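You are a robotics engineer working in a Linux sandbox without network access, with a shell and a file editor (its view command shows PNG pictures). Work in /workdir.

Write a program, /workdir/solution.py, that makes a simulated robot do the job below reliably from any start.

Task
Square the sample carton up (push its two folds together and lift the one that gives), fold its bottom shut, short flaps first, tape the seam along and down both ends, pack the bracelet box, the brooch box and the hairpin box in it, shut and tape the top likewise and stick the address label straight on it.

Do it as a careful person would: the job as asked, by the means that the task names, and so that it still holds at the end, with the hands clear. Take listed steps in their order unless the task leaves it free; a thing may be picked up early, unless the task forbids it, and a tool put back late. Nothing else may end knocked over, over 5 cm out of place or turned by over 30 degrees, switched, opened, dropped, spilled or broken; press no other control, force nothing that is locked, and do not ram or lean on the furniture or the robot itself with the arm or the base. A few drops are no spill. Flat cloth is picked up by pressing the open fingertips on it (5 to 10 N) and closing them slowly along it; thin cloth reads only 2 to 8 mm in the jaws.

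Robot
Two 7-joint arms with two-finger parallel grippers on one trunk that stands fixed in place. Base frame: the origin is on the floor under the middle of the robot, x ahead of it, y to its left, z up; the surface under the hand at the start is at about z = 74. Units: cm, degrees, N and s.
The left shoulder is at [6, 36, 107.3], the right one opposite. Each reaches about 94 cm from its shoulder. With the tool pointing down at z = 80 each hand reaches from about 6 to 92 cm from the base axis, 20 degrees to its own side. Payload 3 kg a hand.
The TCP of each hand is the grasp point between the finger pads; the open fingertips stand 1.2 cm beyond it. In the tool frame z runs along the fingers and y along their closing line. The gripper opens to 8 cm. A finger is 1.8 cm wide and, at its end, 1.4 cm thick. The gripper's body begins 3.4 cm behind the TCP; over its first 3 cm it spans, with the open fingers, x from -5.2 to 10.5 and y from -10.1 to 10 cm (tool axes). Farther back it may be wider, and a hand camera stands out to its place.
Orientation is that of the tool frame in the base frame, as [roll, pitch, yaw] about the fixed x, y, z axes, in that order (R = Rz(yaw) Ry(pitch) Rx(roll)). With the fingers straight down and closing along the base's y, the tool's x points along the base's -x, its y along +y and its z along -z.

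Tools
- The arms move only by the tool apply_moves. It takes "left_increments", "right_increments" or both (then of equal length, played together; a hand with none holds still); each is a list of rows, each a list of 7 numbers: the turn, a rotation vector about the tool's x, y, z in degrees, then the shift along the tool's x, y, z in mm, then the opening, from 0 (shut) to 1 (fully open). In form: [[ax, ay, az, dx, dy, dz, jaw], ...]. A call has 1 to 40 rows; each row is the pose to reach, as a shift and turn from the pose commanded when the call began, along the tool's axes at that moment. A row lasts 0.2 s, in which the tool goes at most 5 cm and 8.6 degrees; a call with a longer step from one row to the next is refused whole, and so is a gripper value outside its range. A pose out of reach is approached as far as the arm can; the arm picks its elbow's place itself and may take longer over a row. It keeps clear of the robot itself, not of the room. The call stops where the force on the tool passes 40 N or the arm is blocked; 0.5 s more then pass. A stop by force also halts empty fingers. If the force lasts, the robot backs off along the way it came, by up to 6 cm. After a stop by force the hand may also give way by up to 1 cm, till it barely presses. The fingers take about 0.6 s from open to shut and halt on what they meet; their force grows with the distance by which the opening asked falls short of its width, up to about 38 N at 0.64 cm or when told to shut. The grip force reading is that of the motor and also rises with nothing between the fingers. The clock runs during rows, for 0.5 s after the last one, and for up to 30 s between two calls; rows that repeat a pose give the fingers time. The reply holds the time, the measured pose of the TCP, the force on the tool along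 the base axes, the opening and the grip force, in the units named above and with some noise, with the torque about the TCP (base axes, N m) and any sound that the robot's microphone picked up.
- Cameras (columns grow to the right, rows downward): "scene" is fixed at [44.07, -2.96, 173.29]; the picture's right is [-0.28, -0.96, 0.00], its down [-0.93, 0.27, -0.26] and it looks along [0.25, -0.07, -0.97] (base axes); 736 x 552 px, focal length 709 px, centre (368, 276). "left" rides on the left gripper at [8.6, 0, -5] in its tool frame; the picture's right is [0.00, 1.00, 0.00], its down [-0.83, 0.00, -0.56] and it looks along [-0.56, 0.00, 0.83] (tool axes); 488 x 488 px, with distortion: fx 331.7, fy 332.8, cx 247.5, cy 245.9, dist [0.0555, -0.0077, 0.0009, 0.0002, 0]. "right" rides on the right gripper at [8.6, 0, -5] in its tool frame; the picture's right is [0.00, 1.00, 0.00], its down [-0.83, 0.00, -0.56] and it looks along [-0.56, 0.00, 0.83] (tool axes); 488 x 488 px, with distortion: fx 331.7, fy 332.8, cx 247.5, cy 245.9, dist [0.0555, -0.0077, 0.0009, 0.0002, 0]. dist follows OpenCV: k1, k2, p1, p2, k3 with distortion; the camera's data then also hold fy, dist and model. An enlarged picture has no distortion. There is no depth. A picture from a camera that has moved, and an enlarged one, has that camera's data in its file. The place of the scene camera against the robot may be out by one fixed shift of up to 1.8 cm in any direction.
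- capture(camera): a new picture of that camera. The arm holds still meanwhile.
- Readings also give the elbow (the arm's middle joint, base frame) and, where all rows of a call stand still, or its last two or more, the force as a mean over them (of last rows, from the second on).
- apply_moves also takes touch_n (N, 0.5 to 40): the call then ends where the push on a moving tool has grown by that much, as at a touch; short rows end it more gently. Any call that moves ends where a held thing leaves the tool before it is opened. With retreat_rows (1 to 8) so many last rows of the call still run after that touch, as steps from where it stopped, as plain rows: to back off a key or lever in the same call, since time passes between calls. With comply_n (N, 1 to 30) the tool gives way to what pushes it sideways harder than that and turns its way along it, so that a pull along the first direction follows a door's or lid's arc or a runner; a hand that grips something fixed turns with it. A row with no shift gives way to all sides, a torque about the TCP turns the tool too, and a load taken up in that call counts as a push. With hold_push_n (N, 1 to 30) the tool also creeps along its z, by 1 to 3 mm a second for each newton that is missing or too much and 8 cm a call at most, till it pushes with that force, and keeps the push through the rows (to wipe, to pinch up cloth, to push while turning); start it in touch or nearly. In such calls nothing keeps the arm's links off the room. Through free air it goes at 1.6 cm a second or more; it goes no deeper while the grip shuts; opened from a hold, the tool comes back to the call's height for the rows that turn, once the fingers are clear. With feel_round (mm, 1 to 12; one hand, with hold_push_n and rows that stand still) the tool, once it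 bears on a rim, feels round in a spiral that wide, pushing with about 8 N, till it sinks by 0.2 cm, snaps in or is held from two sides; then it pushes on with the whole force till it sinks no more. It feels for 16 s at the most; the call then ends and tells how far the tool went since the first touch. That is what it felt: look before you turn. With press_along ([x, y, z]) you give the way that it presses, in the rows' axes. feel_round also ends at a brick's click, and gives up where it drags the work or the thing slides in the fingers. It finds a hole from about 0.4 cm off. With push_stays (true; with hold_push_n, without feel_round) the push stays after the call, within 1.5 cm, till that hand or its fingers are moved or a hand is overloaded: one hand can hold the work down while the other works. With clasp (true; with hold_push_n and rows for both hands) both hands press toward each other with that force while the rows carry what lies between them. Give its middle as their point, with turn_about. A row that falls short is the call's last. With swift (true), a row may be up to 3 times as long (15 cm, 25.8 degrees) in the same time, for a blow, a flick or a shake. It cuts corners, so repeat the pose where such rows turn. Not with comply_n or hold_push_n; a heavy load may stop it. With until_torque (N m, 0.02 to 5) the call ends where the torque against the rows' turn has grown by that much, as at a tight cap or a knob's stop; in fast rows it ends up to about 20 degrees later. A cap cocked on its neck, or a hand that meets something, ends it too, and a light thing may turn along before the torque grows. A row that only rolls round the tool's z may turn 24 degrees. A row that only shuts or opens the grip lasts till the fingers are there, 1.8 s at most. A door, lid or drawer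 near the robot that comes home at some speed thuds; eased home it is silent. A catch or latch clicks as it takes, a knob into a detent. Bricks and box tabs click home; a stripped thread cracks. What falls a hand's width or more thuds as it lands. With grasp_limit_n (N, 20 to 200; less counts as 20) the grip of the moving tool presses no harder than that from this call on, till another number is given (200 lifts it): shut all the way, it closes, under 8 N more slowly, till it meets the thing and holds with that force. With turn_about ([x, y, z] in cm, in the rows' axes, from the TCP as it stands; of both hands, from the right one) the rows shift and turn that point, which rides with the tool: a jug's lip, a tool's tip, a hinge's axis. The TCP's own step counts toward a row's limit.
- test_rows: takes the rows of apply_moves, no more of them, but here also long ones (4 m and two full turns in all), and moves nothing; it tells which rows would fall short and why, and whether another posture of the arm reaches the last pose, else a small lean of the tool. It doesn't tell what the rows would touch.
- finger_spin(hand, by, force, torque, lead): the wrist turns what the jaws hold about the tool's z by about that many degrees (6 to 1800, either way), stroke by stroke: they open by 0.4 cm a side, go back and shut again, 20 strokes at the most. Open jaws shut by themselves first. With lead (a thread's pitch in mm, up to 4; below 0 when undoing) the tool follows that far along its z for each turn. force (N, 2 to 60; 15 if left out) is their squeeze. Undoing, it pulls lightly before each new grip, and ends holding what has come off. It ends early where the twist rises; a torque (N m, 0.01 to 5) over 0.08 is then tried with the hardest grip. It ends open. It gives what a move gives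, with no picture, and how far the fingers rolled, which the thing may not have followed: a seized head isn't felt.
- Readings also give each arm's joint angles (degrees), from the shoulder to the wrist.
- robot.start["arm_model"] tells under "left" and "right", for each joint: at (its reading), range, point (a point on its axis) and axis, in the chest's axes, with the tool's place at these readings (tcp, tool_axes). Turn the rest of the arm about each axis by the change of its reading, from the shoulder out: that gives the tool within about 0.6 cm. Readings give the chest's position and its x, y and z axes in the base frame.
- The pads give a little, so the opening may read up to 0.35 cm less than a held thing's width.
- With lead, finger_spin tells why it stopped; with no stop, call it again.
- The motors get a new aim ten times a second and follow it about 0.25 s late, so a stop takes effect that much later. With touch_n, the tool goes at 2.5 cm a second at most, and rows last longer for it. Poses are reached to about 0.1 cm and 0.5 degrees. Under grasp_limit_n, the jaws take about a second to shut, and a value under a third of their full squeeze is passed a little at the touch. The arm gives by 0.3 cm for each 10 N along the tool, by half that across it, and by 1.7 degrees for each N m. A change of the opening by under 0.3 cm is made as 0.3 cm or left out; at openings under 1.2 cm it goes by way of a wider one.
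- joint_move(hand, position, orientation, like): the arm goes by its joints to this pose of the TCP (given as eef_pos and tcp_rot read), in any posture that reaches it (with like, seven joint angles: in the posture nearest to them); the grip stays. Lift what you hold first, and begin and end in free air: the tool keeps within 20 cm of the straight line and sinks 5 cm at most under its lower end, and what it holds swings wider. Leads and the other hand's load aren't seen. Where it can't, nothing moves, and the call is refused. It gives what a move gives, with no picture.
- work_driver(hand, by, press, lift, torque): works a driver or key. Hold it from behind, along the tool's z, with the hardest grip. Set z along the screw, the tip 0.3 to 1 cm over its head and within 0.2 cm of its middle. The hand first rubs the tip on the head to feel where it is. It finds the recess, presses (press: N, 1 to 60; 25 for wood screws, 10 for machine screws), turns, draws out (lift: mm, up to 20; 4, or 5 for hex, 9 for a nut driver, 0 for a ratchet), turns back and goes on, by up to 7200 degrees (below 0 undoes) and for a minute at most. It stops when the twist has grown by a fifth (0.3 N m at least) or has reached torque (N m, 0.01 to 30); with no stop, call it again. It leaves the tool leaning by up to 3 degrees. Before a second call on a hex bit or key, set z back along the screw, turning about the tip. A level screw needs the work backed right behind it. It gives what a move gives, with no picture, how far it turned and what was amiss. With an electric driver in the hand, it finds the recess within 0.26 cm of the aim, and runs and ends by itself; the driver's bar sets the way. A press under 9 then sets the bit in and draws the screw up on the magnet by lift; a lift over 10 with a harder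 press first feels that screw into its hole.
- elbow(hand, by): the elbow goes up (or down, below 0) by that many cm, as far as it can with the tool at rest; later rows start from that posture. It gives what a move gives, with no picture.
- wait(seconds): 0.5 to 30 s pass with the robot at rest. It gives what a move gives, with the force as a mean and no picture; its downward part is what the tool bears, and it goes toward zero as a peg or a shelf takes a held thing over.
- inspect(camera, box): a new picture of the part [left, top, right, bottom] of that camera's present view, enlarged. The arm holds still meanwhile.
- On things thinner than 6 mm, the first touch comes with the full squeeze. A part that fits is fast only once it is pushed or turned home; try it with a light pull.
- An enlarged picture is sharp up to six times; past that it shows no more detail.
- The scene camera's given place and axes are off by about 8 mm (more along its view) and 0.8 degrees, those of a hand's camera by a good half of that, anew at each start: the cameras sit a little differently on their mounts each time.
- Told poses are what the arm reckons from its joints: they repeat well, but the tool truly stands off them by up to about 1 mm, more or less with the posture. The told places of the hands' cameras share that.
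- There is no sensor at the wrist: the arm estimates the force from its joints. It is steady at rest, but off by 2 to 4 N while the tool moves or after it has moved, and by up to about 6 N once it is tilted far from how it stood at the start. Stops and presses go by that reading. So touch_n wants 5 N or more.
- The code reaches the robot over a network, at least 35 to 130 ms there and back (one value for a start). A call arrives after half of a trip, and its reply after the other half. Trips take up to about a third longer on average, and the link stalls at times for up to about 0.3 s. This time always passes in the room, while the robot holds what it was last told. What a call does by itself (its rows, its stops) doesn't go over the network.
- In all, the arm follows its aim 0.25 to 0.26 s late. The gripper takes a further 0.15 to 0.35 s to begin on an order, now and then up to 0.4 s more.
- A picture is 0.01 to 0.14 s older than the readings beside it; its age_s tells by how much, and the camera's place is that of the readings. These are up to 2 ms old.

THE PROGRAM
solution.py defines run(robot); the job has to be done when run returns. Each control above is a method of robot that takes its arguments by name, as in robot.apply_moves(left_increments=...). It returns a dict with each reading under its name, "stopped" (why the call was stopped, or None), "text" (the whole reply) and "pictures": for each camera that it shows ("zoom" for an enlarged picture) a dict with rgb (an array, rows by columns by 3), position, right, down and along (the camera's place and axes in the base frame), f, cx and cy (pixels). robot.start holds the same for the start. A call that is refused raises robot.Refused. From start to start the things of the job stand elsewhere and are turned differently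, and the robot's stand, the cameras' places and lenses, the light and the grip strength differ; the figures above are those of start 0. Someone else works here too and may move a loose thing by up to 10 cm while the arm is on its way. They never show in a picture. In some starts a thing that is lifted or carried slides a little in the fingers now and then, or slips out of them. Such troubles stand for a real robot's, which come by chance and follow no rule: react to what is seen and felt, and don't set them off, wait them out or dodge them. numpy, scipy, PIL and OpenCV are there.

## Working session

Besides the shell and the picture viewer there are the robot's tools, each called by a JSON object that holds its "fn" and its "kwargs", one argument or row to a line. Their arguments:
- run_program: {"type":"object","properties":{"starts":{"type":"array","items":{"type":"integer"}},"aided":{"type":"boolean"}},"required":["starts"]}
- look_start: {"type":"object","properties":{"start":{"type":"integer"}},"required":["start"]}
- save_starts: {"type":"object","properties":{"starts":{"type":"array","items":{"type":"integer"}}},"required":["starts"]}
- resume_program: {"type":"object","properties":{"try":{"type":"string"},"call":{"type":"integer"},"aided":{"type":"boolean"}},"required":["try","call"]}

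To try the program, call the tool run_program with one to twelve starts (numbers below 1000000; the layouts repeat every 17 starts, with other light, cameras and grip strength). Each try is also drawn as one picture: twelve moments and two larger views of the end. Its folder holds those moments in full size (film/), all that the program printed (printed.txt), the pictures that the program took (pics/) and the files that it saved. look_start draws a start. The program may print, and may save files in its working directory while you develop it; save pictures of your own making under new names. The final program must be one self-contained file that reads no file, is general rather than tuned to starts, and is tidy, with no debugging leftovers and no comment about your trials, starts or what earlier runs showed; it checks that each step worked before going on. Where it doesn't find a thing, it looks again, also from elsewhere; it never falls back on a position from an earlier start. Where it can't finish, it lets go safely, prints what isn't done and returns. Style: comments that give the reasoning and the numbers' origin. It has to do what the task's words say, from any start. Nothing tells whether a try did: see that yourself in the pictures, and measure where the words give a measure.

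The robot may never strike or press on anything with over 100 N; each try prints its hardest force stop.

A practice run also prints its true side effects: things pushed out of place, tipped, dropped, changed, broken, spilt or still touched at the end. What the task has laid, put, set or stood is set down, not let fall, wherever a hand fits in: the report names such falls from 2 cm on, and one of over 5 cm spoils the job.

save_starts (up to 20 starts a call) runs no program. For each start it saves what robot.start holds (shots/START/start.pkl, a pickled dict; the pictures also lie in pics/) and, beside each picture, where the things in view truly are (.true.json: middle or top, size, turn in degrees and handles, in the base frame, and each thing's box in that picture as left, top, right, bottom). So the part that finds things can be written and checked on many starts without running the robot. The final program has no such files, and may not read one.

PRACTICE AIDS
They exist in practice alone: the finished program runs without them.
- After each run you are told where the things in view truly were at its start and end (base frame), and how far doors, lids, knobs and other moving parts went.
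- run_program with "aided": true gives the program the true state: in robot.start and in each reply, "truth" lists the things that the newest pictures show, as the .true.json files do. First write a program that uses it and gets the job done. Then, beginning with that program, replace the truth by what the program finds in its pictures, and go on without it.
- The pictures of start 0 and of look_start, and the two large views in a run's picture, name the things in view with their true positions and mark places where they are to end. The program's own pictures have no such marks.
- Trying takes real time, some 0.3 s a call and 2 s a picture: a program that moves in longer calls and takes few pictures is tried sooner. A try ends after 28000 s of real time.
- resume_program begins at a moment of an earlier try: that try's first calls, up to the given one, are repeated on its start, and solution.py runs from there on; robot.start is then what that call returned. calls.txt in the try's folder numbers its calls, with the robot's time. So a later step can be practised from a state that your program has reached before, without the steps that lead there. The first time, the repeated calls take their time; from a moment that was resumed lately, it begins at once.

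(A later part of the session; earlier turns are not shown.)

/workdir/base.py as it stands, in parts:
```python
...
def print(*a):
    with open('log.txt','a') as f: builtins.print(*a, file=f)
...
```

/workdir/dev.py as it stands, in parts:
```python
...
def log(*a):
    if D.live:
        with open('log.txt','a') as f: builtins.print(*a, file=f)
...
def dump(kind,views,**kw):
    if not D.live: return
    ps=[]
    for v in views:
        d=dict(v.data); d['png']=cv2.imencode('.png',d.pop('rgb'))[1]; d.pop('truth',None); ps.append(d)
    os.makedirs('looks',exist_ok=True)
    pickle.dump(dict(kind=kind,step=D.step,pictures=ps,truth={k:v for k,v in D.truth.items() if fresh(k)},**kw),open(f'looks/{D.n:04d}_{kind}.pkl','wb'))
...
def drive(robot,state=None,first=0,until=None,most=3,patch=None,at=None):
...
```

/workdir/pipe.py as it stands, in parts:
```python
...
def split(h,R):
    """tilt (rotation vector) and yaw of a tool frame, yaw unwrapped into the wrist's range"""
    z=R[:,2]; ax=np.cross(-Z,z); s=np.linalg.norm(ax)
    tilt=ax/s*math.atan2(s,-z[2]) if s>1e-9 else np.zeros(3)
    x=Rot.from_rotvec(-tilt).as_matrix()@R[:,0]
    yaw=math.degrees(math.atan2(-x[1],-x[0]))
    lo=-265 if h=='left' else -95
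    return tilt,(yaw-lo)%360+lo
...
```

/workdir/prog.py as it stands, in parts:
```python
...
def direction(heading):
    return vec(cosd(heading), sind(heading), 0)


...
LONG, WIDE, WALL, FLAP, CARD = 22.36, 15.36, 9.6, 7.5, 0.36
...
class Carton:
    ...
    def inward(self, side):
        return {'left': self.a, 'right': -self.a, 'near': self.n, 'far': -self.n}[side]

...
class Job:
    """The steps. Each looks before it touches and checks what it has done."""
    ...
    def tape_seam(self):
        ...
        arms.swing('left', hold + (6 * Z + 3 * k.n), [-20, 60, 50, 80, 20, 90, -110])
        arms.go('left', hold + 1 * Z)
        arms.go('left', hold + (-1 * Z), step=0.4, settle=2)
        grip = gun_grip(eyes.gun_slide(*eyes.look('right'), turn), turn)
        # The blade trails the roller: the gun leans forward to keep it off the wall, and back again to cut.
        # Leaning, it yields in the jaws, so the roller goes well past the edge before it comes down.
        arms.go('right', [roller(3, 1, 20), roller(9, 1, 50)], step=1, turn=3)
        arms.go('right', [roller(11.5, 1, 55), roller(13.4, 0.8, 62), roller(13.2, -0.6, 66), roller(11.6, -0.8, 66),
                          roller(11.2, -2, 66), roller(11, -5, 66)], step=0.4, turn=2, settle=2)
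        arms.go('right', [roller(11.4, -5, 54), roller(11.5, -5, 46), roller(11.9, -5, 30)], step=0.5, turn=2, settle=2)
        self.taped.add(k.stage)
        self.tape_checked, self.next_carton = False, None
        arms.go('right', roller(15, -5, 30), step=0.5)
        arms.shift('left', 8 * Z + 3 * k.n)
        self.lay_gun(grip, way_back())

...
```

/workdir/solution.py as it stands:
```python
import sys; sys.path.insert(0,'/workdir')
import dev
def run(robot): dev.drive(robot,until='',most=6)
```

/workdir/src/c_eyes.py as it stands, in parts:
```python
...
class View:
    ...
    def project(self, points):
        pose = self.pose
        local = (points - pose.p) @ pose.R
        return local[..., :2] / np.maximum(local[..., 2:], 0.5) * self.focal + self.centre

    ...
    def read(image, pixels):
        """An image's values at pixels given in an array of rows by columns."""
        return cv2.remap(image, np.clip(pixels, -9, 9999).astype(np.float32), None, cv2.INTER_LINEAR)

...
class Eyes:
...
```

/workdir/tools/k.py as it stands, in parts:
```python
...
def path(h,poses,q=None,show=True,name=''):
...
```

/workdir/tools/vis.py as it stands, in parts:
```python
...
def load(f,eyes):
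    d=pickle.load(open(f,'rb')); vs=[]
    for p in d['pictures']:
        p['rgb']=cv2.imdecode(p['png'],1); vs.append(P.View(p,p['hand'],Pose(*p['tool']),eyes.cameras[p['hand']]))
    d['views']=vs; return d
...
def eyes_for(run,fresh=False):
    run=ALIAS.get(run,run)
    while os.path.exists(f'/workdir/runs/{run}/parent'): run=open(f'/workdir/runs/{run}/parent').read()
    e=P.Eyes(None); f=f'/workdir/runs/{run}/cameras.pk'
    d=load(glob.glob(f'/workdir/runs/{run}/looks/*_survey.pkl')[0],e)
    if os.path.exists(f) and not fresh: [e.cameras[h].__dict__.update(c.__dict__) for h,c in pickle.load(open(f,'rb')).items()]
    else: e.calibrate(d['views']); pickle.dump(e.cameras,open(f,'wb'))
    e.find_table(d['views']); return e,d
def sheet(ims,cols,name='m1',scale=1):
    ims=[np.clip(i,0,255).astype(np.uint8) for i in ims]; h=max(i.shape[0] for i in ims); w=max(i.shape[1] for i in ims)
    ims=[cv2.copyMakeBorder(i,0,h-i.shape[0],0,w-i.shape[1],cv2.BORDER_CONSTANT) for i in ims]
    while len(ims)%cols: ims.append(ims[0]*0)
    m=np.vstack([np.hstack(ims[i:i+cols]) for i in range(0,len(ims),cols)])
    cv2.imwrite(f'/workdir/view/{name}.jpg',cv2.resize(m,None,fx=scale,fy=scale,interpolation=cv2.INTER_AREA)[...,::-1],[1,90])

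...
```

```bash
cd /workdir; sed -n 300,480p src/c_eyes.py
```

```text
            with contextlib.suppress(Snag):
                found.append(search())
        if not found:
            raise Snag(f'{what} is not to be seen')
        return max(found, key=support)

    def locate(self, what, views, shape, z, guess=None, mark=0 * X, period=360, least=(0.3, 0.25)):
        """The pose of a shape that lies level at height z. The search starts from patches of its colour.

        `mark` is the middle of the largest such patch in the shape's axes. Where a thing really lies, it has
        about 1.5 times the `least` shares of edges and colour; elsewhere the edges come to 0.1.
        """
        plan, share = self.shares(views, shape.colour, z + shape.spots[0, 2])
        density = ndimage.gaussian_filter(share, 5) - ndimage.gaussian_filter(share, 16)    # no wide areas
        density *= np.where(self.margin(plan.points) > -6, 1, 0.2)      # the room has all colours
        starts = []
        if guess:
            starts.append((*guess.place(mark)[:2], guess.heading))
            density *= np.linalg.norm(plan.points[..., :2] - starts[0][:2], axis=2) < 18
        for _ in range(1 if guess else 4):
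            seed = plan.points.reshape(-1, 3)[density.argmax()]
            density *= np.linalg.norm(plan.points - seed, axis=2) > 12
            # From near by, too little of a long thing shows to tell its ends apart.
            headings = guess.heading + np.arange(-60, 91, 30) if guess else range(0, period, 30)
            starts += [(*seed[:2], heading) for heading in headings]

        def pose_of(values):
            return lying_at((*values[:2], z), values[2]) @ lying_at(-level(mark), 0)
        pose = pose_of(self.accept(what, fit(views, lambda values: shape.at(pose_of(values)), starts, (4, 4, 18)), *least))
        return lying_at(pose.p, guess.heading + wrap(pose.heading - guess.heading, period)) if guess else pose

    def box(self, name, views, guess=None):
        return self.locate(f'the {name} box', views, box_shape(name), TABLE + BOXES[name][2] / 2, guess, period=180)

    def fallen_box(self, name, views):
        """After a fall a box may also stand on a long side, with its lid facing either way."""
        side = Pose(0 * X, turned(X, 90))
        return self.likeliest(f'the {name} box', views, box_shape(name).at, [
            lambda: self.box(name, views),
            lambda: self.locate('the box', views, box_shape(name, True).at(side), TABLE + BOXES[name][1] / 2) @ side])

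    def gun(self, views, guess=None):
        """The gun's pose. It lies on its plate, or as high and as tilted as the guess."""
        guess_pose = guess or lying_at(GUN_LEVEL * Z, 0)
        tilt = Pose(0 * X, turned(Z, -guess_pose.heading) @ guess_pose.R)
        mark = ROLL if on_its_plate(guess_pose) else 0 * X
        return self.locate('the tape gun', views, GUN.at(tilt), guess_pose.p[2], guess and guess @ tilt.inverse(),
                           tilt.place(mark), least=(0.4, 0.12)) @ tilt

    def rough_guns(self, views):
        """Three poses that put the gun's handle on blue in the views, and its roll and roller on tape."""
        def evidence(*colours):
            # Bare wood rules a point out; behind anything else it may be hidden.
            images = [cv2.GaussianBlur(1.3 * sum(map(view.shows, colours)) - 0.7 * view.shows('wood') - 0.3, (0, 0), 2)
                      * view.usable for view in views]
            return lambda points: sum(view.read(image, view.project(points)) for view, image in zip(views, images))
        blue, tape = evidence('blue'), evidence('blue', 'tape')
        grid = np.vstack([Plan(z, 1.5).points for z in np.arange(TABLE + 1.5, TABLE + 28, 1.5)])
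        # The higher a point, the fewer views see it and the likelier it is a blue thing far off in the room.
        likely = blue(grid) - 9 * (self.margin(grid) < -4) - 0.03 * grid[..., 2]
        model = np.vstack([np.linspace(-5 * X, 5 * X, 5), ring(ROLL, 4)[:-1:4], ROLLER])
        random = np.random.default_rng(0)
        for _ in range(3):
            seed = grid.reshape(-1, 3)[likely.argmax()]
            likely[np.linalg.norm(grid - seed, axis=2) < 9] = -99
            p, R = seed + 3 * random.normal(size=(15000, 3)), Rotation.from_quat(random.normal(size=(15000, 4)))
            for spread in (1.5, 1, 0.7, 0.4, 0.2):
                points = p[:, None] + model @ R.inv().as_matrix()
                scores = (blue(points[:, :5]).mean(axis=1) + tape(points[:, 5:]).mean(axis=1)
                          - 9 * (points[..., 2].min(axis=1) < TABLE))
                best = np.repeat(np.argsort(-scores)[:100], 50)
                shift, turn = spread * random.normal(size=(2, len(best), 3))
                p, R = p[best] + shift, R[best] * Rotation.from_rotvec(turn * (0.3, 0.08, 0.08))
            yield Pose(p[0], R[0].as_matrix())

    def fallen_gun(self, views):
        """After a fall the gun may rest in any way, also on or against another thing."""
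        return self.likeliest('the tape gun', views, GUN.at, [lambda: self.gun(views), lambda: self.tumbled_gun(views)])

    def tumbled_gun(self, views):
        """Colours tell where handle and roll are; the edges settle how it is turned about the line between them."""
        spindle = lying_at(ROLL, heading_of(ROLL))

        def pose_of(values):
            return posed(values[:3], values[3:]) @ spindle.inverse()
        found = max((fit(views, lambda values: GUN.at(pose_of(values)),
                         [(*rough.p, roll, *rough.angles[1:]) for roll in range(0, 360, 30)], (3, 3, 3, 18, 15, 15), keep=6)
                     for rough in (pose @ spindle for pose in self.rough_guns(views))), key=lambda found: found.score)
        # A score of 500 takes two views; in a single one the room can mimic the gun.
        gun = pose_of(self.accept('the tape gun', found, 0.33 if found.score > 500 else 1))
        return lying_at(gun.at_height(GUN_LEVEL).p, gun.heading) if on_its_plate(gun) else gun

    def label(self, views, guess=None):
        return self.locate('the label', views, FED_LABEL, TABLE + FEEDER[2], guess, least=(0.35, 0.3))

    def leaflet(self, views):
        """It stands at the back of the table and faces the robot."""
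        starts = list(itertools.product(range(78, 103, 8), range(-48, 1, 8), (-10, 10)))
        x, y, heading = self.accept('the leaflet', fit(
            views, lambda values: LEAFLET.at(lying_at((*values[:2], TABLE), values[2])), starts, (4, 4, 10), keep=8), 0.15)
        return lying_at((x, y, TABLE), heading)

    def stuck_label(self, views, guess):
        return self.locate('the label on the carton', views, BARE_LABEL, guess.p[2], guess, period=180)

    def lying_carton(self, views, skew):
        k = Carton(0 * X, 0, skew=skew)
        pose = self.locate('the carton', views, k.shape().at(lying_at(-TABLE * Z, 0)), TABLE, mark=7.5 * X, least=(0.2, 0.05))
        return replace(k, c=level(pose.p), heading=pose.heading)

    def stray_carton(self, views, guess, loose, swing):
        """A standing carton that may be anywhere. The search starts where most views show its browns."""
        (plan, *_), shares = zip(*(self.shares(views, colour, TABLE + 5) for colour in ('card', 'print', 'tape')))
        density = ndimage.gaussian_filter(sum(shares) * (self.margin(plan.points) > 0), 10, mode='constant')
        x, y, _ = plan.points.reshape(-1, 3)[density.argmax()]

        def carton_of(values):
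            return replace(guess, c=vec(*values[:2], 0), heading=values[2])
        found = fit(views, lambda values: carton_of(values).shape(),
                    [(x, y, guess.heading + off) for off in range(-90, 90, 30)], (6, 6, 15))
        return self.carton(views, carton_of(found.values), loose, swing)

    def carton(self, views, guess, loose=(), swing=30):
        """Measure the carton's place, and then each loose angle, up to `swing` off the guess, together with the place."""
        k = guess
        for name in (None, *loose):
            def carton_of(values):
                moved = replace(k, c=vec(*values[:2], 0), heading=values[2])
                return moved if not name else replace(moved, skew=values[3]) if name == 'skew' else moved.folded(**{name: values[3]})
            place = (*k.c[:2], k.heading)
            if name:
                angle, slack, least, most = (k.skew, 2, 2, 110) if name == 'skew' else (k.flaps[name], 0.3, -100, 130)
                starts = [(*place, start) for start in np.unique(np.clip(angle + np.arange(-swing, swing + 1, 15), least, most))]
                found = fit(views, lambda values: carton_of(values).shape(), starts, (slack, slack, 2 * slack, 9))
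            else:
                found = fit(views, lambda values: carton_of(values).shape(), [place], (11, 11, 15))
            k = carton_of(found.values)
        # Many of the carton's edges are flat joints that hardly show: a true fit comes to 0.25 to 0.45.
        self.accept('the carton', found, 0.17)
        return k

    def shows_inside(self, name, views, k):
        """Whether a box is in the open carton. A lid has 40 square cm; a third of that must show."""
        plan, share = self.shares(views, name, TABLE + 5)
        inside = (np.abs((plan.points - k.c) @ np.column_stack([k.a, k.n])) < (LONG / 2, WIDE / 2)).all(axis=2)
        return share[inside].sum() * plan.step ** 2 > 13

    @staticmethod
    def tape_gaps(views, k):
        """Where tape is lacking, judged in each hand's view of its own half of the carton.

        Tape is less blue than the card beside it by 0.3 in the shade and by 1.1 on the top.
        """
        gaps = []
        for view in views:
            out = -k.inward(view.hand)
            top = k.c + (k.rim + CARD / 2) * Z
            for part, line in (('on the seam', [top + s * out for s in (1, 5, 9)]),
                               (f'on the {view.hand} end', [top + 11.36 * out - z * Z for z in (1.5, 2.5, 3.5)])):
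                middle, beside = (np.median(view.read(view.shades, view.project(
                    np.array(line)[:, None] + across[:, None] * direction(k.heading + k.skew)))[..., 2], axis=1)
                    for across in (np.linspace(-1.5, 1.5, 9), np.r_[-6:-3.5:5j, 3.5:6:5j]))
                if (middle - beside).max() > -0.17:
                    gaps.append(part)
        return gaps

    def gun_turn(self, view, hand):
        """How far the held gun has turned in the jaws. Only the other hand's camera, facing the nose, tells that."""
        found = fit([view], lambda values: GUN_NOSE.at(hand @ gun_grip(0, values[0]).inverse()), [(0,)], (10,))
        return self.accept("the gun's nose", found, 0.35)[0]

    def gun_slide(self, view, turn):
        """How far the held gun has slid along itself, seen from the hand that holds it."""
        found = fit([view], lambda values: GUN.at(view.tool @ gun_grip(values[0], turn).inverse()), [(0,)], (2.5,))
        return self.accept('the gun in the hand', found, 0.3)[0]
```

```bash
cd /workdir; awk '/^#40[0-9] /{f=1} f{print} /SETBACK #524/{exit}' runs/113_start139/log.txt | cut -c1-235 | grep -v "^#4[2-5][0-9] j" | head -120
```

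```text
#400 a L[51.2 -8.8 85.5] F[3 1 6] w3.5 
#401 a L[51.2 -8.8 85.5] F[1 4 16] w3.5 
#402 a R[50.9 -24.0 93.0] F[-1 2 -1] w8.0 
#403 a R[50.9 -24.0 104.0] F[-1 1 -3] w8.0 
#404 j R[64.1 -30.9 104.1] F[-2 1 -2] w8.0 q[3 8 2 113 -0 59 -115] el138 
   carton upr [55.2 -15.2] h-59.5 sk93 l96 r93 n90 f90 err[0.1 0.0] 0.5 e0.53 c0.00 
#406 j R[67.6 -77.5 104.0] F[-2 1 -1] w8.0 q[4 50 -66 81 76 80 84] el125 
#407 a R[67.5 -77.5 94.8] F[-2 0 -0] w4.8 
#408 a R[67.5 -77.5 87.8] F[-1 2 -0] w4.8 
   gun [62.9 -79.8] [0 0 27] err[0.2 0.0] 0.7 e0.66 c0.42 
#410 a R[67.5 -77.4 81.2] F[-3 1 -0] w4.8 
#411 a R[67.5 -77.5 77.9] F[-2 2 -1] w4.8 
#412 a R[67.5 -77.5 77.0] F[-2 2 3] w4.8 
#413 a R[67.6 -77.5 77.0] F[-2 1 2] w2.2/39 
#414 a R[67.5 -77.4 81.3] F[-2 1 -7] w2.2/39 
#  moved blue tape gun [70.4 -74.3 76.9] y26 (#413) -> [70.3 -74.2 81.2] y26 t0
#415 e R[67.7 -77.4 81.2] F[-2 3 -5] w2.2/39 q[6 77 -68 83 103 77 73] el111 
#416 a R[57.0 -68.0 89.9] F[1 1 -7] w2.2/39 
#  moved blue tape gun [70.5 -74.2 81.2] y26 (#415) -> [59.3 -65.1 87.9] y26 t28
#417 e R[57.1 -68.0 89.9] F[-1 0 -7] w2.2/39 q[35 81 -89 110 82 86 79] el112 
#418 a R[57.3 -63.5 90.5] F[0 2 -6] w2.2/39 q[40 96 -98 112 91 102 118] el105  right hand out of reach, approached as far as the arm can: row 8 (row 8: joint 7 at its end (1 is at the shoulder); short by 1.1 cm and 9.0 degrees)
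#  moved blue tape gun [59.4 -65.0 87.9] y26 (#417) -> [60.9 -62.4 88.4] y-10 t31
!! SETBACK #418 the right hand fell short of its pose tape_seam:1865 carry_gun:1731
#419 a R[66.7 -73.3 81.6] F[-2 2 -6] w2.2/38 
#  moved blue tape gun [60.9 -62.4 88.4] y-10 (#418) -> [70.3 -71.1 81.5] y10 t2
#420 a R[66.7 -73.4 78.6] F[-2 -0 -6] w2.2/39 
#  moved blue tape gun [70.3 -71.1 81.5] y10 (#419) -> [70.3 -71.1 78.4] y10 t2
#421 a R[66.7 -73.3 77.1] F[-1 -1 -5] w2.2/39 in row 8 (right hand): the force on the tool changed by as much as was asked; the commanded pose now l
#422 a R[66.7 -73.3 77.1] F[1 0 -3] w4.8 
#423 a R[66.8 -73.2 95.0] F[-1 1 -1] w4.8 
   gun [61.5 -74.2] [0 0 10] err[0.1 0.1] 0.2 e0.61 c0.52 
#425 a L[51.2 -8.8 86.0] F[2 1 6] w5.5 
#426 a L[50.5 -7.6 89.2] F[2 1 2] w5.5 
#427 a L[50.5 -7.6 110.6] F[2 -0 1] w5.5 
#428 a R[66.8 -73.2 95.0] F[-2 1 -1] w6.8 
#429 a R[65.1 -73.5 98.6] F[-1 2 -3] w6.8 
#430 a R[65.2 -73.6 110.0] F[-1 -1 -2] w6.8 
#433 a L[55.0 3.0 122.0] F[1 2 1] w8.0 R[55.0 -41.0 122.0] F[-1 1 -2] w8.0 
   true gun [61.4 -74.3 76.9] [0 0 10] 
   gun [61.5 -74.2] [0 0 10] err[0.1 0.1] 0.0 e0.67 c0.51 
   gun [61.5 -74.2 76.9] [0 0 10] err[0.1 0.1] 0.0 e0.68 c0.51 s3687
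   label [85.0 -0.9] -2 err[0.2 -0.0] -0.0 e0.64 c0.72 
   carton upr [54.8 -14.7] h-59.3 sk93 l96 r93 n31 f35 err[0.1 -0.0] -0.3 e0.48 c0.00 true 32 34
   carton upr [54.8 -14.7] h-59.3 sk93 l96 r93 n31 f35 err[0.1 -0.0] -0.3 e0.48 c0.00 true 32 34
   carton upr [54.8 -14.7] h-59.3 sk93 l96 r93 n31 f35 err[0.1 -0.0] -0.3 e0.48 c0.00 true 32 34
   carton upr [54.8 -14.7] h-59.3 sk93 l96 r93 n31 f34 err[0.0 -0.0] -0.3 e0.48 c0.00 true 32 34
STEP 18 tape_seam call 455
#458 a L[62.8 -9.9 88.7] F[1 2 3] w8.0 R[49.4 -24.3 88.8] F[0 1 -3] w8.0 
#459 a L[57.3 -13.2 85.7] F[2 1 8] w8.0 R[55.2 -20.9 85.6] F[-1 -0 3] w8.0 
#460 a L[57.3 -13.2 85.5] F[-1 4 15] w8.0 R[55.1 -20.9 85.5] F[-2 -1 9] w8.0 
#461 w L[57.3 -13.2 85.5] F[-1 4 15] w8.0 R[55.1 -20.9 85.5] F[-2 -1 9] w8.0 
#462 a L[62.5 -10.1 95.2] F[0 2 2] w8.0 
#463 a L[62.4 -10.1 101.8] F[1 2 2] w8.0 
#464 j L[55.4 -5.5 101.8] F[2 -1 0] w8.0 q[48 12 -9 117 16 33 -32] el136 
#465 a L[55.3 -5.5 101.8] F[2 -1 0] w3.4 
   carton upr [54.8 -14.8] h-58.6 sk93 l96 r93 n90 f40 err[0.2 -0.0] 0.4 e0.34 c0.00 
#467 a L[55.3 -5.5 94.2] F[1 2 2] w3.4 
#468 a L[50.9 -8.2 85.5] F[4 1 7] w3.4 
#469 a L[50.9 -8.2 85.5] F[1 3 17] w3.4 
#470 a R[50.8 -23.5 93.0] F[-1 0 -3] w8.0 
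#471 a R[50.8 -23.5 104.1] F[-2 1 -1] w8.0 
#472 j R[64.0 -30.2 104.1] F[-1 1 -2] w8.0 q[4 8 2 113 -0 59 -115] el137 
   carton upr [54.8 -14.6] h-58.9 sk93 l96 r93 n90 f90 err[0.0 0.1] 0.1 e0.52 c0.00 
#474 j R[66.8 -73.3 104.0] F[-0 2 -2] w8.0 q[-96 60 81 99 -52 50 -197] el122 
#475 a R[66.6 -73.3 94.8] F[-1 1 -2] w4.8 
#476 a R[66.6 -73.3 87.8] F[-2 0 -1] w4.8 
   gun [61.4 -74.5] [0 0 10] err[0.0 -0.2] 0.1 e0.63 c0.38 
#478 a R[66.6 -73.5 81.3] F[-1 2 -1] w4.8 
#479 a R[66.6 -73.6 77.8] F[-1 1 -1] w4.8 
#480 a R[66.6 -73.6 77.1] F[-3 1 3] w4.8 
#481 a R[66.6 -73.6 77.0] F[-3 0 2] w2.2/39 
#482 a R[66.6 -73.6 81.3] F[-3 1 -6] w2.2/39 
#  moved blue tape gun [70.3 -71.0 77.0] y10 (#481) -> [70.3 -71.0 81.2] y10 t1
#483 a R[57.0 -68.1 89.8] F[0 1 -5] w2.2/39 
#  moved blue tape gun [70.3 -71.0 81.2] y10 (#482) -> [60.2 -65.6 87.8] y10 t27
#484 e R[56.9 -68.1 89.9] F[-2 -0 -7] w2.2/39 q[-99 80 88 110 -81 85 -180] el113 
#485 a R[58.0 -52.1 91.9] F[-2 1 -6] w2.2/39 
#  moved blue tape gun [60.2 -65.6 87.9] y10 (#484) -> [58.9 -55.4 89.4] y-103 t36
#486 e R[58.0 -52.1 91.9] F[-1 2 -6] w2.2/39 q[-96 83 93 121 -77 84 -51] el111 
#487 a R[67.8 -36.1 97.7] F[-3 1 -5] w2.2/39 
#  moved blue tape gun [58.9 -55.4 89.4] y-104 (#486) -> [68.6 -37.2 93.6] y21 t90
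#488 a R[64.6 -31.1 102.8] F[-1 1 -5] w2.2/39 
#  moved blue tape gun [68.6 -37.2 93.6] y21 (#487) -> [65.5 -32.3 98.6] y50 t90
   gun turn -0.4 e0.63
   gun slide 0.11 e0.57 27.4 true [5.15 0.00 0.11] 27.3 roller err [-0.2 0.0 -0.1]
#491 a R[65.7 -33.0 95.6] F[-1 2 -6] w2.2/40 
#  moved blue tape gun [65.5 -32.3 98.6] y50 (#490) -> [66.1 -33.5 91.3] y122 t90
#492 a R[63.8 -29.9 95.7] F[2 -4 -6] w2.3/39  heard: rip
#  moved blue tape gun [66.1 -33.5 91.3] y122 (#491) -> [64.4 -30.8 91.4] y122 t90
#493 a R[63.4 -29.3 100.2] F[2 -4 -8] w2.3/38  heard: rip, snap, rip
#  moved blue tape gun [64.4 -30.8 91.4] y122 (#492) -> [64.1 -30.3 95.9] y132 t90
#494 a R[61.8 -26.6 103.7] F[-1 0 -5] w2.2/39  heard: rip, rip
#  moved blue tape gun [64.1 -30.3 95.9] y132 (#493) -> [62.5 -27.9 99.3] y-147 t89
#495 a R[61.7 -26.6 103.6] F[-1 0 14] w2.2/39 
#496 a R[57.2 -19.3 103.6] F[-0 -1 17] w2.2/39  heard: rip, rip
#  moved blue tape gun [62.4 -27.8 99.2] y151 (#495) -> [58.0 -20.5 99.2] y158 t90
#497 a L[58.5 6.2 95.9] F[2 2 2] w3.4  heard: rip
#498 j L[61.7 -8.1 91.4] F[-1 1 4] w3.4 q[5 59 42 66 -4 79 -112] el118 
#499 a L[59.1 -9.8 86.5] F[-1 2 5] w4.8 
#500 a L[59.1 -9.7 85.5] F[-8 7 28] w4.8 
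!! gun slide -0.02 e0.50 27.4 true [4.95 0.00 -0.02] 26.9 roller err [-0.3 0.0 -0.3]
#502 a R[43.9 3.0 99.1] F[-2 -1 -1] w2.2/40  heard: rip, rip, rip, rip
#  moved blue tape gun [57.9 -20.5 99.2] y148 (#501) -> [46.0 -0.8 97.7] y-59 t90
#503 a R[40.8 8.0 90.8] F[-7 10 -2] w2.3/39  heard: rip, rip, rip, snap, rip
#  moved blue tape gun [46.0 -0.8 97.7] y-59 (#502) -> [43.0 4.2 90.2] y-59 t90
#504 a R[40.8 7.9 89.3] F[-6 8 -3] w2.3/39  heard: rip
#  moved blue tape gun [43.0 4.2 90.2] y-59 (#503) -> [43.0 4.1 88.7] y-59 t90
#505 a R[45.0 1.0 96.4] F[-6 9 1] w2.3/39  heard: snap
#  moved blue tape gun [43.0 4.1 88.7] y-59 (#504) -> [46.6 -1.8 93.2] y-58 t90
#506 a R[43.7 3.4 96.1] F[-0 1 -6] w2.2/39 
#  moved blue tape gun [46.6 -1.8 93.2] y-58 (#505) -> [45.4 0.4 93.2] y-60 t90
#507 a L[61.7 -8.1 92.5] F[-0 1 3] w4.8 
#508 e R[43.7 3.4 96.1] F[-4 1 -4] w2.2/39 q[-37 81 87 150 -154 93 68] el112 
#509 a R[66.1 -33.8 105.4] F[-2 1 -6] w2.2/39 
#  moved blue tape gun [45.3 0.5 93.2] y-60 (#508) -> [67.0 -35.0 101.1] y173 t90
#510 a R[58.0 -52.0 92.0] F[-1 0 -6] w2.2/39 
#  moved blue tape gun [67.0 -35.0 101.1] y173 (#509) -> [58.8 -55.6 89.4] y-104 t35
#511 e R[58.0 -52.0 91.9] F[-2 1 -6] w2.2/39 q[-95 82 92 121 -76 83 -51] el112 
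#512 a R[57.0 -68.1 89.9] F[-0 1 -6] w2.2/39 
#  moved blue tape gun [58.8 -55.6 89.4] y-104 (#511) -> [60.4 -65.5 87.9] y11 t27
```

```bash
cd /workdir; for r in runs/113_start1{33,34,35,36,37,38,39,40,41,42,43}; do echo $(basename $r); grep -E "heard:.*(rip|snap)" $r/log.txt | sed -E 's/^#([0-9]+).*F(\[[^]]*\]) w([0-9.\/]*).*heard: (.*)/\4/' | sed 's/rip/r/g; s/snap/S/g; s/, //g' | tr '\n' ' '; echo; done; python3 - <<'E'
import sys; sys.path.insert(0,'/workdir/tools')
from vis import *
ims=[]
for run,ns in (('113_start139',(524,620,749)),('113_start140',None)):
    e,_=eyes_for(run); fs=sorted(glob.glob(f'runs/{run}/looks/*_carton.pkl'))
    if not ns:
        L=open(f'runs/{run}/log.txt').read().split('\n'); ns=[int([l for l in L if l.startswith('STEP') and 'stick_label' in l][0].split()[-1])]
    for n in ns:
        f=[f for f in fs if int(os.path.basename(f)[:4])<=n][-1]; d=load(f,e); print(f)
        ims+=[v.rgb*1.2 for v in d['views'] if v.hand=='left']
sheet(ims,4,scale=1)
E
```

```text
113_start133
rr r rr rrrr rrrr S r Srr r rr rrrr rrr Sr S 
113_start134
rr r rr rrrr rrr S r rSrr r rr rrrr rrrSr r S 
113_start135
rr r rr rrrrr rrr S r rSrr r rr rrrr rrr Sr S 
113_start136
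rr r rr rrrrr rrr S r rSrr r rr rrrr rrrSr r S 
113_start137
rr r rr rrrr rrr S r rSrr r rr rrrr rrrSr r S 
113_start138
rr r rr rrrr rrr S r rSrr r rr rrrr rrrSr r S 
113_start139
r rr rrr rrrr rrr S r rSr rr rr r rrrr rrrSr r S r rSrr r rr r rrrr rrrSr r S r rSrr r rrr rrrr rrrSr r S 
113_start140
rr r rr r rrr rrr S r rSrr r rr rrrr rrr Sr S 
113_start141
r r rr rrrrr rrr S r rSrr r rr rrrr rrrSr r S 
113_start142
rr r rr rrrr rrr S r rSrr r rr rrrr rrrSr r S 
113_start143
rr r rr rrrr rrr S r rSrr r rr rrrr rrrSr r S 
runs/113_start139/looks/0524_carton.pkl
runs/113_start139/looks/0620_carton.pkl
runs/113_start139/looks/0749_carton.pkl
runs/113_start140/looks/0373_carton.pkl
```

View /workdir/view/m1.jpg

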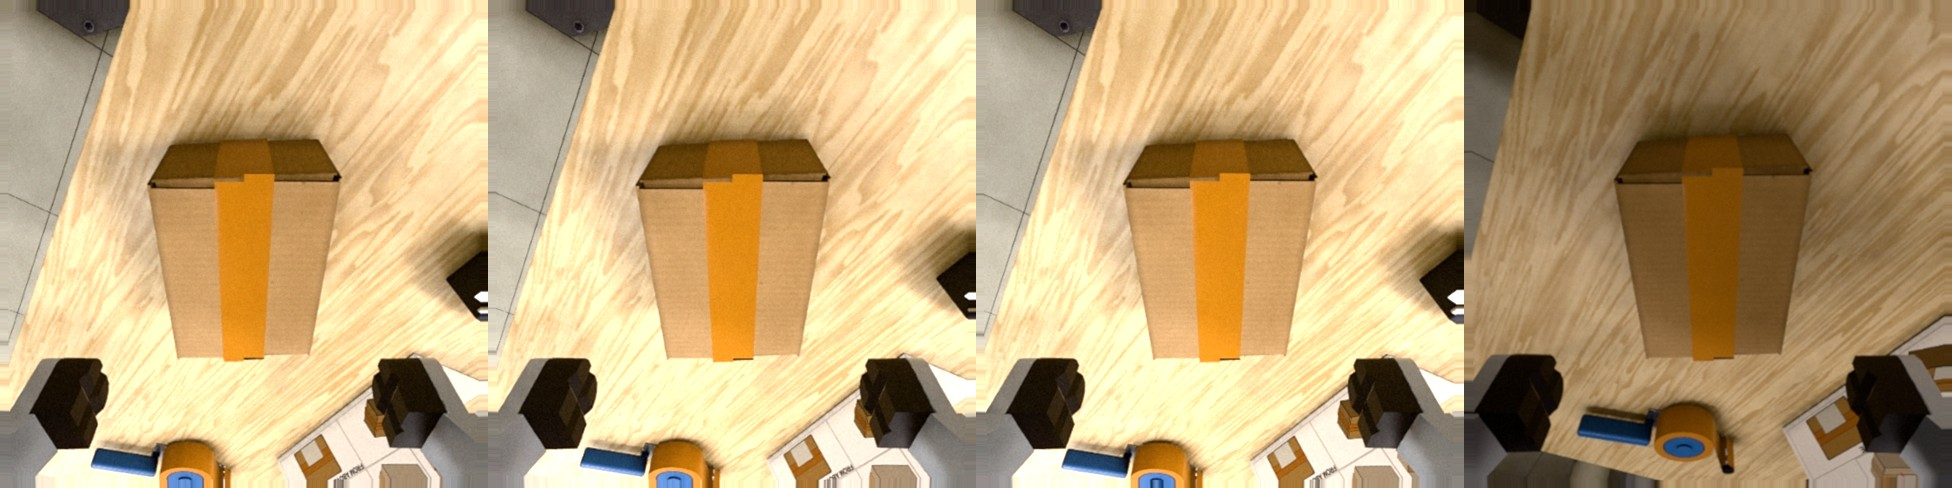

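```bash
cd /workdir; cat > tools/t_tape.py <<'E'
import sys; sys.path.insert(0,'/workdir/tools')
from vis import *
from multiprocessing import Pool
def stats(views,k,on):
    o=[]
    for view in views:
        out=-k.inward(view.hand); top=k.c+(k.rim+CARD/2)*Z
        for line in ([top+s*out for s in (1,5,9)],[top+11.36*out-z*Z for z in (1.5,2.5,3.5)]):
            m,b=(np.median(view.read(view.shades,view.project(np.array(line)[:,None]+ac[:,None]*direction(k.heading+k.skew))),axis=1) for ac in (np.linspace(-1.5,1.5,9),np.r_[-6:-3.5:5j,3.5:6:5j]))
            o.append(m-b)
    return np.array(o)
def one(r):
    run=os.path.basename(r); e=P.Eyes(None); e.cameras=pickle.load(open(r+'/cameras.pk','rb')); res=[]
    for f in sorted(glob.glob(r+'/looks/*_carton.pkl')):
        d=pickle.load(open(f,'rb'))
        if d['step'] not in('check_tape','crease_short_flaps') or len(d['pictures'])!=2 or d['true'] is None: continue
        d=load(f,e); k=d['true']
        if np.linalg.norm(k.c-d['guess'].c)>3: continue
        res.append((run,os.path.basename(f)[:4],d['step'][:5],k.stage[:3],stats(d['views'],k,0)))
    return res
if __name__=='__main__':
    rs=[r for r in sorted(glob.glob('runs/1[01][0-9]_*')) if os.path.exists(r+'/cameras.pk')]
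    with Pool(2) as p: R=sum(p.map(one,rs),[])
    pickle.dump(R,open('view/tape_stats.pk','wb'))
E
python3 tools/t_tape.py; python3 - <<'E'
import pickle,numpy as np
np.set_printoptions(precision=2,suppress=True,linewidth=170)
R=pickle.load(open('/workdir/view/tape_stats.pk','rb'))
for step in('check','creas'):
    A=np.array([r[4] for r in R if r[2]==step]); names=[r[:2] for r in R if r[2]==step]; print(step,A.shape)
    for part,idx in (('seam',[0,2]),('wall',[1,3])):
        B=A[:,idx]
        for nm,v in (('bright',B[...,0]),('rg',B[...,1]),('-bg',-B[...,2]),('r-b',B[...,1]-B[...,2]),('2rg-bg',2*B[...,1]-B[...,2])):
            w=v.min(axis=-1); print('  ',part,nm,np.percentile(w,[0,1,3,10,50,90,99,100]),names[w.min(axis=1).argmin()])
E
```

```text
check (63, 4, 3, 3)
   seam bright [-0.56 -0.53 -0.53 -0.5  -0.46 -0.43 -0.38 -0.35] ('113_start139', '0524')
   seam rg [0.16 0.16 0.17 0.19 0.2  0.2  0.21 0.21] ('113_start140', '0373')
   seam -bg [0.62 0.72 0.88 0.93 1.06 1.16 1.23 1.25] ('104_start127', '0412')
   seam r-b [0.82 0.9  1.09 1.13 1.26 1.36 1.42 1.45] ('104_start127', '0412')
   seam 2rg-bg [1.02 1.09 1.28 1.33 1.46 1.56 1.62 1.66] ('104_start127', '0412')
   wall bright [-0.34 -0.3  -0.25 -0.21 -0.13 -0.03  0.1   0.12] ('104_start120', '0442')
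   wall rg [0.04 0.04 0.06 0.08 0.1  0.12 0.13 0.16] ('113_start139', '0524')
   wall -bg [0.04 0.11 0.23 0.35 0.6  0.78 0.97 1.04] ('113_start139', '0749')
   wall r-b [0.09 0.16 0.3  0.44 0.71 0.9  1.08 1.17] ('113_start139', '0749')
   wall 2rg-bg [0.14 0.21 0.34 0.53 0.82 1.01 1.2  1.31] ('113_start139', '0749')
creas (65, 4, 3, 3)
   seam bright [-0.81 -0.67 -0.59 -0.5  -0.04  0.03  0.05  0.07] ('104_start123', '0160')
   seam rg [-0.21 -0.17 -0.12 -0.1  -0.02 -0.   -0.    0.  ] ('104_start130', '0209')
   seam -bg [-1.   -0.89 -0.86 -0.65 -0.31 -0.14 -0.08 -0.03] ('104_start130', '0377')
   seam r-b [-0.66 -0.63 -0.58 -0.47 -0.21 -0.11 -0.03 -0.01] ('104_start130', '0377')
   seam 2rg-bg [-0.81 -0.63 -0.54 -0.41 -0.22 -0.01 -0.    0.01] ('104_start130', '0209')
   wall bright [-0.09 -0.08 -0.06 -0.04 -0.01  0.01  0.03  0.04] ('104_start121', '0317')
   wall rg [-0.02 -0.02 -0.01 -0.01 -0.    0.    0.01  0.01] ('113_start134', '0302')
   wall -bg [-0.06 -0.05 -0.05 -0.04 -0.01  0.01  0.05  0.07] ('113_start137', '0328')
   wall r-b [-0.07 -0.07 -0.06 -0.04 -0.01  0.01  0.06  0.07] ('113_start137', '0328')
   wall 2rg-bg [-0.09 -0.08 -0.07 -0.05 -0.02  0.02  0.06  0.08] ('113_start134', '0302')
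```

```bash
cd /workdir; cat >> exp.py <<'E'
def depths(first,last):
    import inspect, textwrap, prog
    s=textwrap.dedent(inspect.getsource(Job.tape_seam)).replace('-5.3,',f'{first},').replace(', -5, 66',f', {last}, 66').replace(', -5, 54',f', {last}, 54').replace(', -5, 46',f', {last}, 46').replace(', -5, 30',f', {last}, 30')
    d={}; exec(s,prog.__dict__,d); prog.Job.tape_seam=d['tape_seam']
E
grep "^STEP" runs/113_start140/log.txt | tail -4
cat > tools/dep.sh <<'E'
#!/bin/bash
printf "import sys; sys.path.insert(0,'/workdir')\nimport dev, exp\nexp.depths($1,$2)\ndef run(robot): dev.drive(robot,state='113_start140',first=15,until='stick_label',most=0)\n" > /workdir/solution.py
E
chmod +x tools/dep.sh; tools/dep.sh -3.0 -3.0; python3 -c "import solution"
```

```text
STEP 14 crease_short_flaps call 286
STEP 15 tape_seam call 302
STEP 16 check_tape call 367
STEP 17 stick_label call 373
```

{"fn": "resume_program", "kwargs": {
  "try": "113_start140",
  "call": 302,
  "aided": true
}}

```text
start 140: the program ran to its end; ended at 877 s after 71 calls; force stops 0; side effects: none; picture: runs/114_start140/film.png
truly, at the start (base frame, cm): sample carton middle [66.5, -14.0, 74.2], turned -93.0 degrees; bracelet box middle [68.0, 6.8, 75.6], turned 150.0 degrees; sample carton inside top [62.3, -13.8, 81.8], turned -93.0 degrees; brooch box middle [51.8, 11.8, 75.8], turned -61.0 degrees; hairpin box middle [51.0, 26.4, 75.5], turned 151.0 degrees; address label middle [78.5, 17.6, 81.5], turned -98.0 degrees; sample carton back bottom flap middle [57.1, -28.5, 75.1], turned to 0.0 degrees (shut 90.0, open 0.0); sample carton front bottom flap middle [57.9, -13.5, 74.2], turned to 0.0 degrees (shut 90.0, open 0.0); sample carton back wall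 middle [65.7, -29.0, 75.1], turned to 178.0 degrees (shut 90.0, open 0.0); sample carton left bottom flap middle [58.5, -10.1, 74.8], turned to 0.0 degrees (shut 90.0, open 0.0); sample carton left wall middle [66.7, -10.5, 74.8], turned to 2.0 degrees (shut 90.0, open 0.0); sample carton back top flap middle [74.3, -29.5, 75.1], turned to 0.0 degrees (shut 90.0, open 0.0); label feeder middle [81.0, 17.2, 77.7], turned -98.0 degrees; sample carton front top flap middle [75.2, -14.5, 74.2], turned to 0.0 degrees (shut 90.0, open 0.0); sample carton left top flap middle [75.0, -11.0, 74.8], turned to 0.0 degrees (shut 90.0, open 0.0); blue tape gun middle [68.7, -51.2, 76.9], turned 13.0 degrees
truly, at the end (base frame, cm): sample carton middle [60.7, -6.1, 79.0], turned -59.0 degrees; address label middle [78.5, 17.6, 81.5], turned -98.0 degrees; sample carton left top flap middle [50.6, -4.0, 83.1], turned to 94.1 degrees (shut 90.0, open 0.0); sample carton right top flap middle [58.0, -16.8, 82.9], turned to 97.1 degrees (shut 90.0, open 0.0); sample carton back top flap middle [51.2, -12.7, 83.8], turned to 90.5 degrees (shut 90.0, open 0.0); sample carton front top flap middle [57.4, -8.1, 83.8], turned to 90.4 degrees (shut 90.0, open 0.0); sample carton right wall middle [60.1, -19.9, 79.0], turned to 87.4 degrees (shut 90.0, open 0.0); sample carton left wall middle [48.5, -0.8, 79.0], turned to 87.4 degrees (shut 90.0, open 0.0); sample carton back wall middle [47.9, -14.6, 79.0], turned to 92.6 degrees (shut 90.0, open 0.0); blue tape gun middle [68.7, -51.1, 76.9], turned 13.0 degrees; leaflet middle [99.8, -21.3, 87.3], turned -91.0 degrees
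truly, parts that move: sample carton back bottom flap turns from 90 (shut) to 0 (open) degrees: 0 at the start, -6.8 to 90.6 on the way, 90 at the end; sample carton front bottom flap turns from 90 (shut) to 0 (open) degrees: 0 at the start, -0.3 to 90.5 on the way, 90 at the end; sample carton back wall turns from 90 (shut) to 0 (open) degrees: 178 at the start, 73.6 to 178 on the way, 92.6 at the end; sample carton left bottom flap turns from 90 (shut) to 0 (open) degrees: 0 at the start, 0 to 145.2 on the way, 89.7 at the end; sample carton left wall turns from 90 (shut) to 0 (open) degrees: 2 at the start, 2 to 106.4 on the way, 87.4 at the end; sample carton back top flap turns from 90 (shut) to 0 (open) degrees: 0 at the start, -149.2 to 90.5 on the way, 90.5 at the end; sample carton front top flap turns from 90 (shut) to 0 (open) degrees: 0 at the start, -139.5 to 90.4 on the way, 90.4 at the end; sample carton left top flap turns from 90 (shut) to 0 (open) degrees: 0 at the start, -1.1 to 154.3 on the way, 94.1 at the end
```

```bash
cd /workdir; cat > tools/tp.sh <<'E'
#!/bin/bash
r=$(ls -d /workdir/runs/* | sort -V | tail -1); grep -E "heard|SETBACK" $r/log.txt | cut -c1-120
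cd /workdir; python3 - $r <<'P'
import sys; sys.path.insert(0,'/workdir/tools')
from vis import *
r=sys.argv[1]; e,_=eyes_for(os.path.basename(r)); d=load(sorted(glob.glob(r+'/looks/*_carton.pkl'))[-1],e)
sheet([v.rgb[90:260,100:400]*1.8 for v in d['views']],2,scale=2)
P
E
chmod +x tools/tp.sh; tools/tp.sh
```

```text
#341 a R[63.2 -25.7 98.1] F[5 -7 -4] w2.2/40  heard: rip
#342 a R[62.8 -25.0 100.3] F[5 -6 -5] w2.3/40  heard: rip
#344 a R[61.1 -22.3 103.5] F[1 -3 12] w2.2/40  heard: rip
#345 a R[56.6 -15.0 103.5] F[1 -4 13] w2.2/39  heard: rip, rip
#351 a R[43.1 7.3 99.2] F[0 -0 2] w2.2/40  heard: rip, rip, rip, rip
#352 a R[40.0 12.3 91.4] F[-5 8 -2] w2.3/40  heard: rip, rip, rip
#354 a R[44.4 5.2 98.2] F[-1 3 -5] w2.3/40  heard: snap
```

View /workdir/view/m1.jpg

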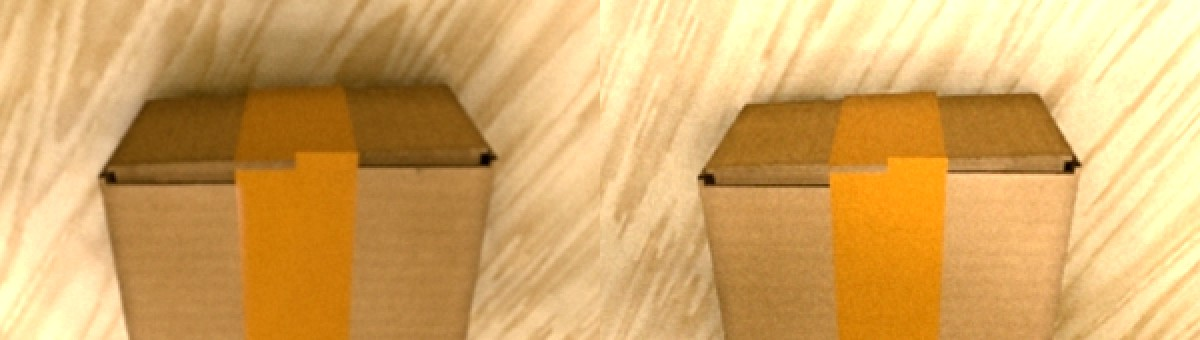

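```bash
cd /workdir; tools/dep.sh -1.6 -4.2
```

```text
(no output)
```

{"fn": "resume_program", "kwargs": {
  "try": "113_start140",
  "call": 302,
  "aided": true
}}

```text
start 140: the program ran to its end; ended at 881 s after 71 calls; force stops 0; side effects: none; picture: runs/115_start140/film.png
truly, at the start (base frame, cm): sample carton middle [66.5, -14.0, 74.2], turned -93.0 degrees; bracelet box middle [68.0, 6.8, 75.6], turned 150.0 degrees; sample carton inside top [62.3, -13.8, 81.8], turned -93.0 degrees; brooch box middle [51.8, 11.8, 75.8], turned -61.0 degrees; hairpin box middle [51.0, 26.4, 75.5], turned 151.0 degrees; address label middle [78.5, 17.6, 81.5], turned -98.0 degrees; sample carton back bottom flap middle [57.1, -28.5, 75.1], turned to 0.0 degrees (shut 90.0, open 0.0); sample carton front bottom flap middle [57.9, -13.5, 74.2], turned to 0.0 degrees (shut 90.0, open 0.0); sample carton back wall middle [65.7, -29.0, 75.1], turned to 178.0 degrees (shut 90.0, open 0.0); sample carton left bottom flap middle [58.5, -10.1, 74.8], turned to 0.0 degrees (shut 90.0, open 0.0); sample carton left wall middle [66.7, -10.5, 74.8], turned to 2.0 degrees (shut 90.0, open 0.0); sample carton back top flap middle [74.3, -29.5, 75.1], turned to 0.0 degrees (shut 90.0, open 0.0); label feeder middle [81.0, 17.2, 77.7], turned -98.0 degrees; sample carton front top flap middle [75.2, -14.5, 74.2], turned to 0.0 degrees (shut 90.0, open 0.0); sample carton left top flap middle [75.0, -11.0, 74.8], turned to 0.0 degrees (shut 90.0, open 0.0); blue tape gun middle [68.7, -51.2, 76.9], turned 13.0 degrees
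truly, at the end (base frame, cm): sample carton middle [60.8, -6.1, 79.0], turned -59.0 degrees; address label middle [78.5, 17.6, 81.5], turned -98.0 degrees; sample carton left top flap middle [50.7, -3.9, 83.1], turned to 94.0 degrees (shut 90.0, open 0.0); sample carton right top flap middle [58.1, -16.7, 82.9], turned to 97.1 degrees (shut 90.0, open 0.0); sample carton back top flap middle [51.2, -12.6, 83.8], turned to 90.5 degrees (shut 90.0, open 0.0); sample carton front top flap middle [57.5, -8.1, 83.8], turned to 90.4 degrees (shut 90.0, open 0.0); sample carton right wall middle [60.2, -19.9, 79.0], turned to 87.4 degrees (shut 90.0, open 0.0); sample carton left wall middle [48.6, -0.8, 79.0], turned to 87.4 degrees (shut 90.0, open 0.0); sample carton back wall middle [48.0, -14.6, 79.0], turned to 92.6 degrees (shut 90.0, open 0.0); blue tape gun middle [68.7, -51.1, 76.9], turned 13.0 degrees; leaflet middle [99.8, -21.3, 87.3], turned -91.0 degrees
truly, parts that move: sample carton back bottom flap turns from 90 (shut) to 0 (open) degrees: 0 at the start, 0 to 90.3 on the way, 90 at the end; sample carton front bottom flap turns from 90 (shut) to 0 (open) degrees: 0 at the start, 0 to 90.3 on the way, 90 at the end; sample carton back wall turns from 90 (shut) to 0 (open) degrees: 178 at the start, 92.6 to 178 on the way, 92.6 at the end; sample carton left bottom flap turns from 90 (shut) to 0 (open) degrees: 0 at the start, 0 to 90 on the way, 89.9 at the end; sample carton left wall turns from 90 (shut) to 0 (open) degrees: 2 at the start, 2 to 87.4 on the way, 87.4 at the end; sample carton back top flap turns from 90 (shut) to 0 (open) degrees: 0 at the start, -77.7 to 90.5 on the way, 90.5 at the end; sample carton front top flap turns from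 90 (shut) to 0 (open) degrees: 0 at the start, -72.3 to 90.4 on the way, 90.4 at the end; sample carton left top flap turns from 90 (shut) to 0 (open) degrees: 0 at the start, 0 to 94.1 on the way, 94 at the end
```

```bash
cd /workdir; tools/tp.sh
```

```text
#341 a R[63.3 -25.6 99.5] F[5 -6 -3] w2.2/40  heard: rip
#342 a R[62.9 -25.0 100.4] F[5 -6 -5] w2.3/40  heard: rip
#344 a R[61.1 -22.3 103.5] F[2 -3 15] w2.2/40  heard: rip
#345 a R[56.7 -14.9 103.5] F[2 -2 16] w2.2/40  heard: rip, rip
#351 a R[43.4 7.3 99.1] F[-1 -0 2] w2.2/40  heard: rip, rip, rip, rip
#352 a R[40.1 12.4 90.9] F[-6 8 -3] w2.3/40  heard: rip, rip, rip
#353 a R[40.2 12.3 90.1] F[-6 8 -3] w2.3/41  heard: snap, rip
#354 a R[44.7 5.1 96.9] F[-2 2 -4] w2.3/40  heard: snap
```

View /workdir/view/m1.jpg

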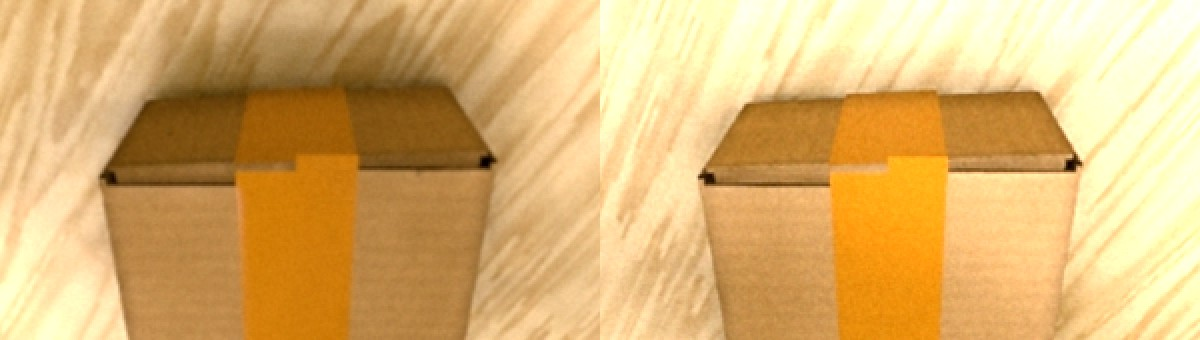

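```bash
cd /workdir; tools/dep.sh -4.2 -3.6
```

```text
(no output)
```

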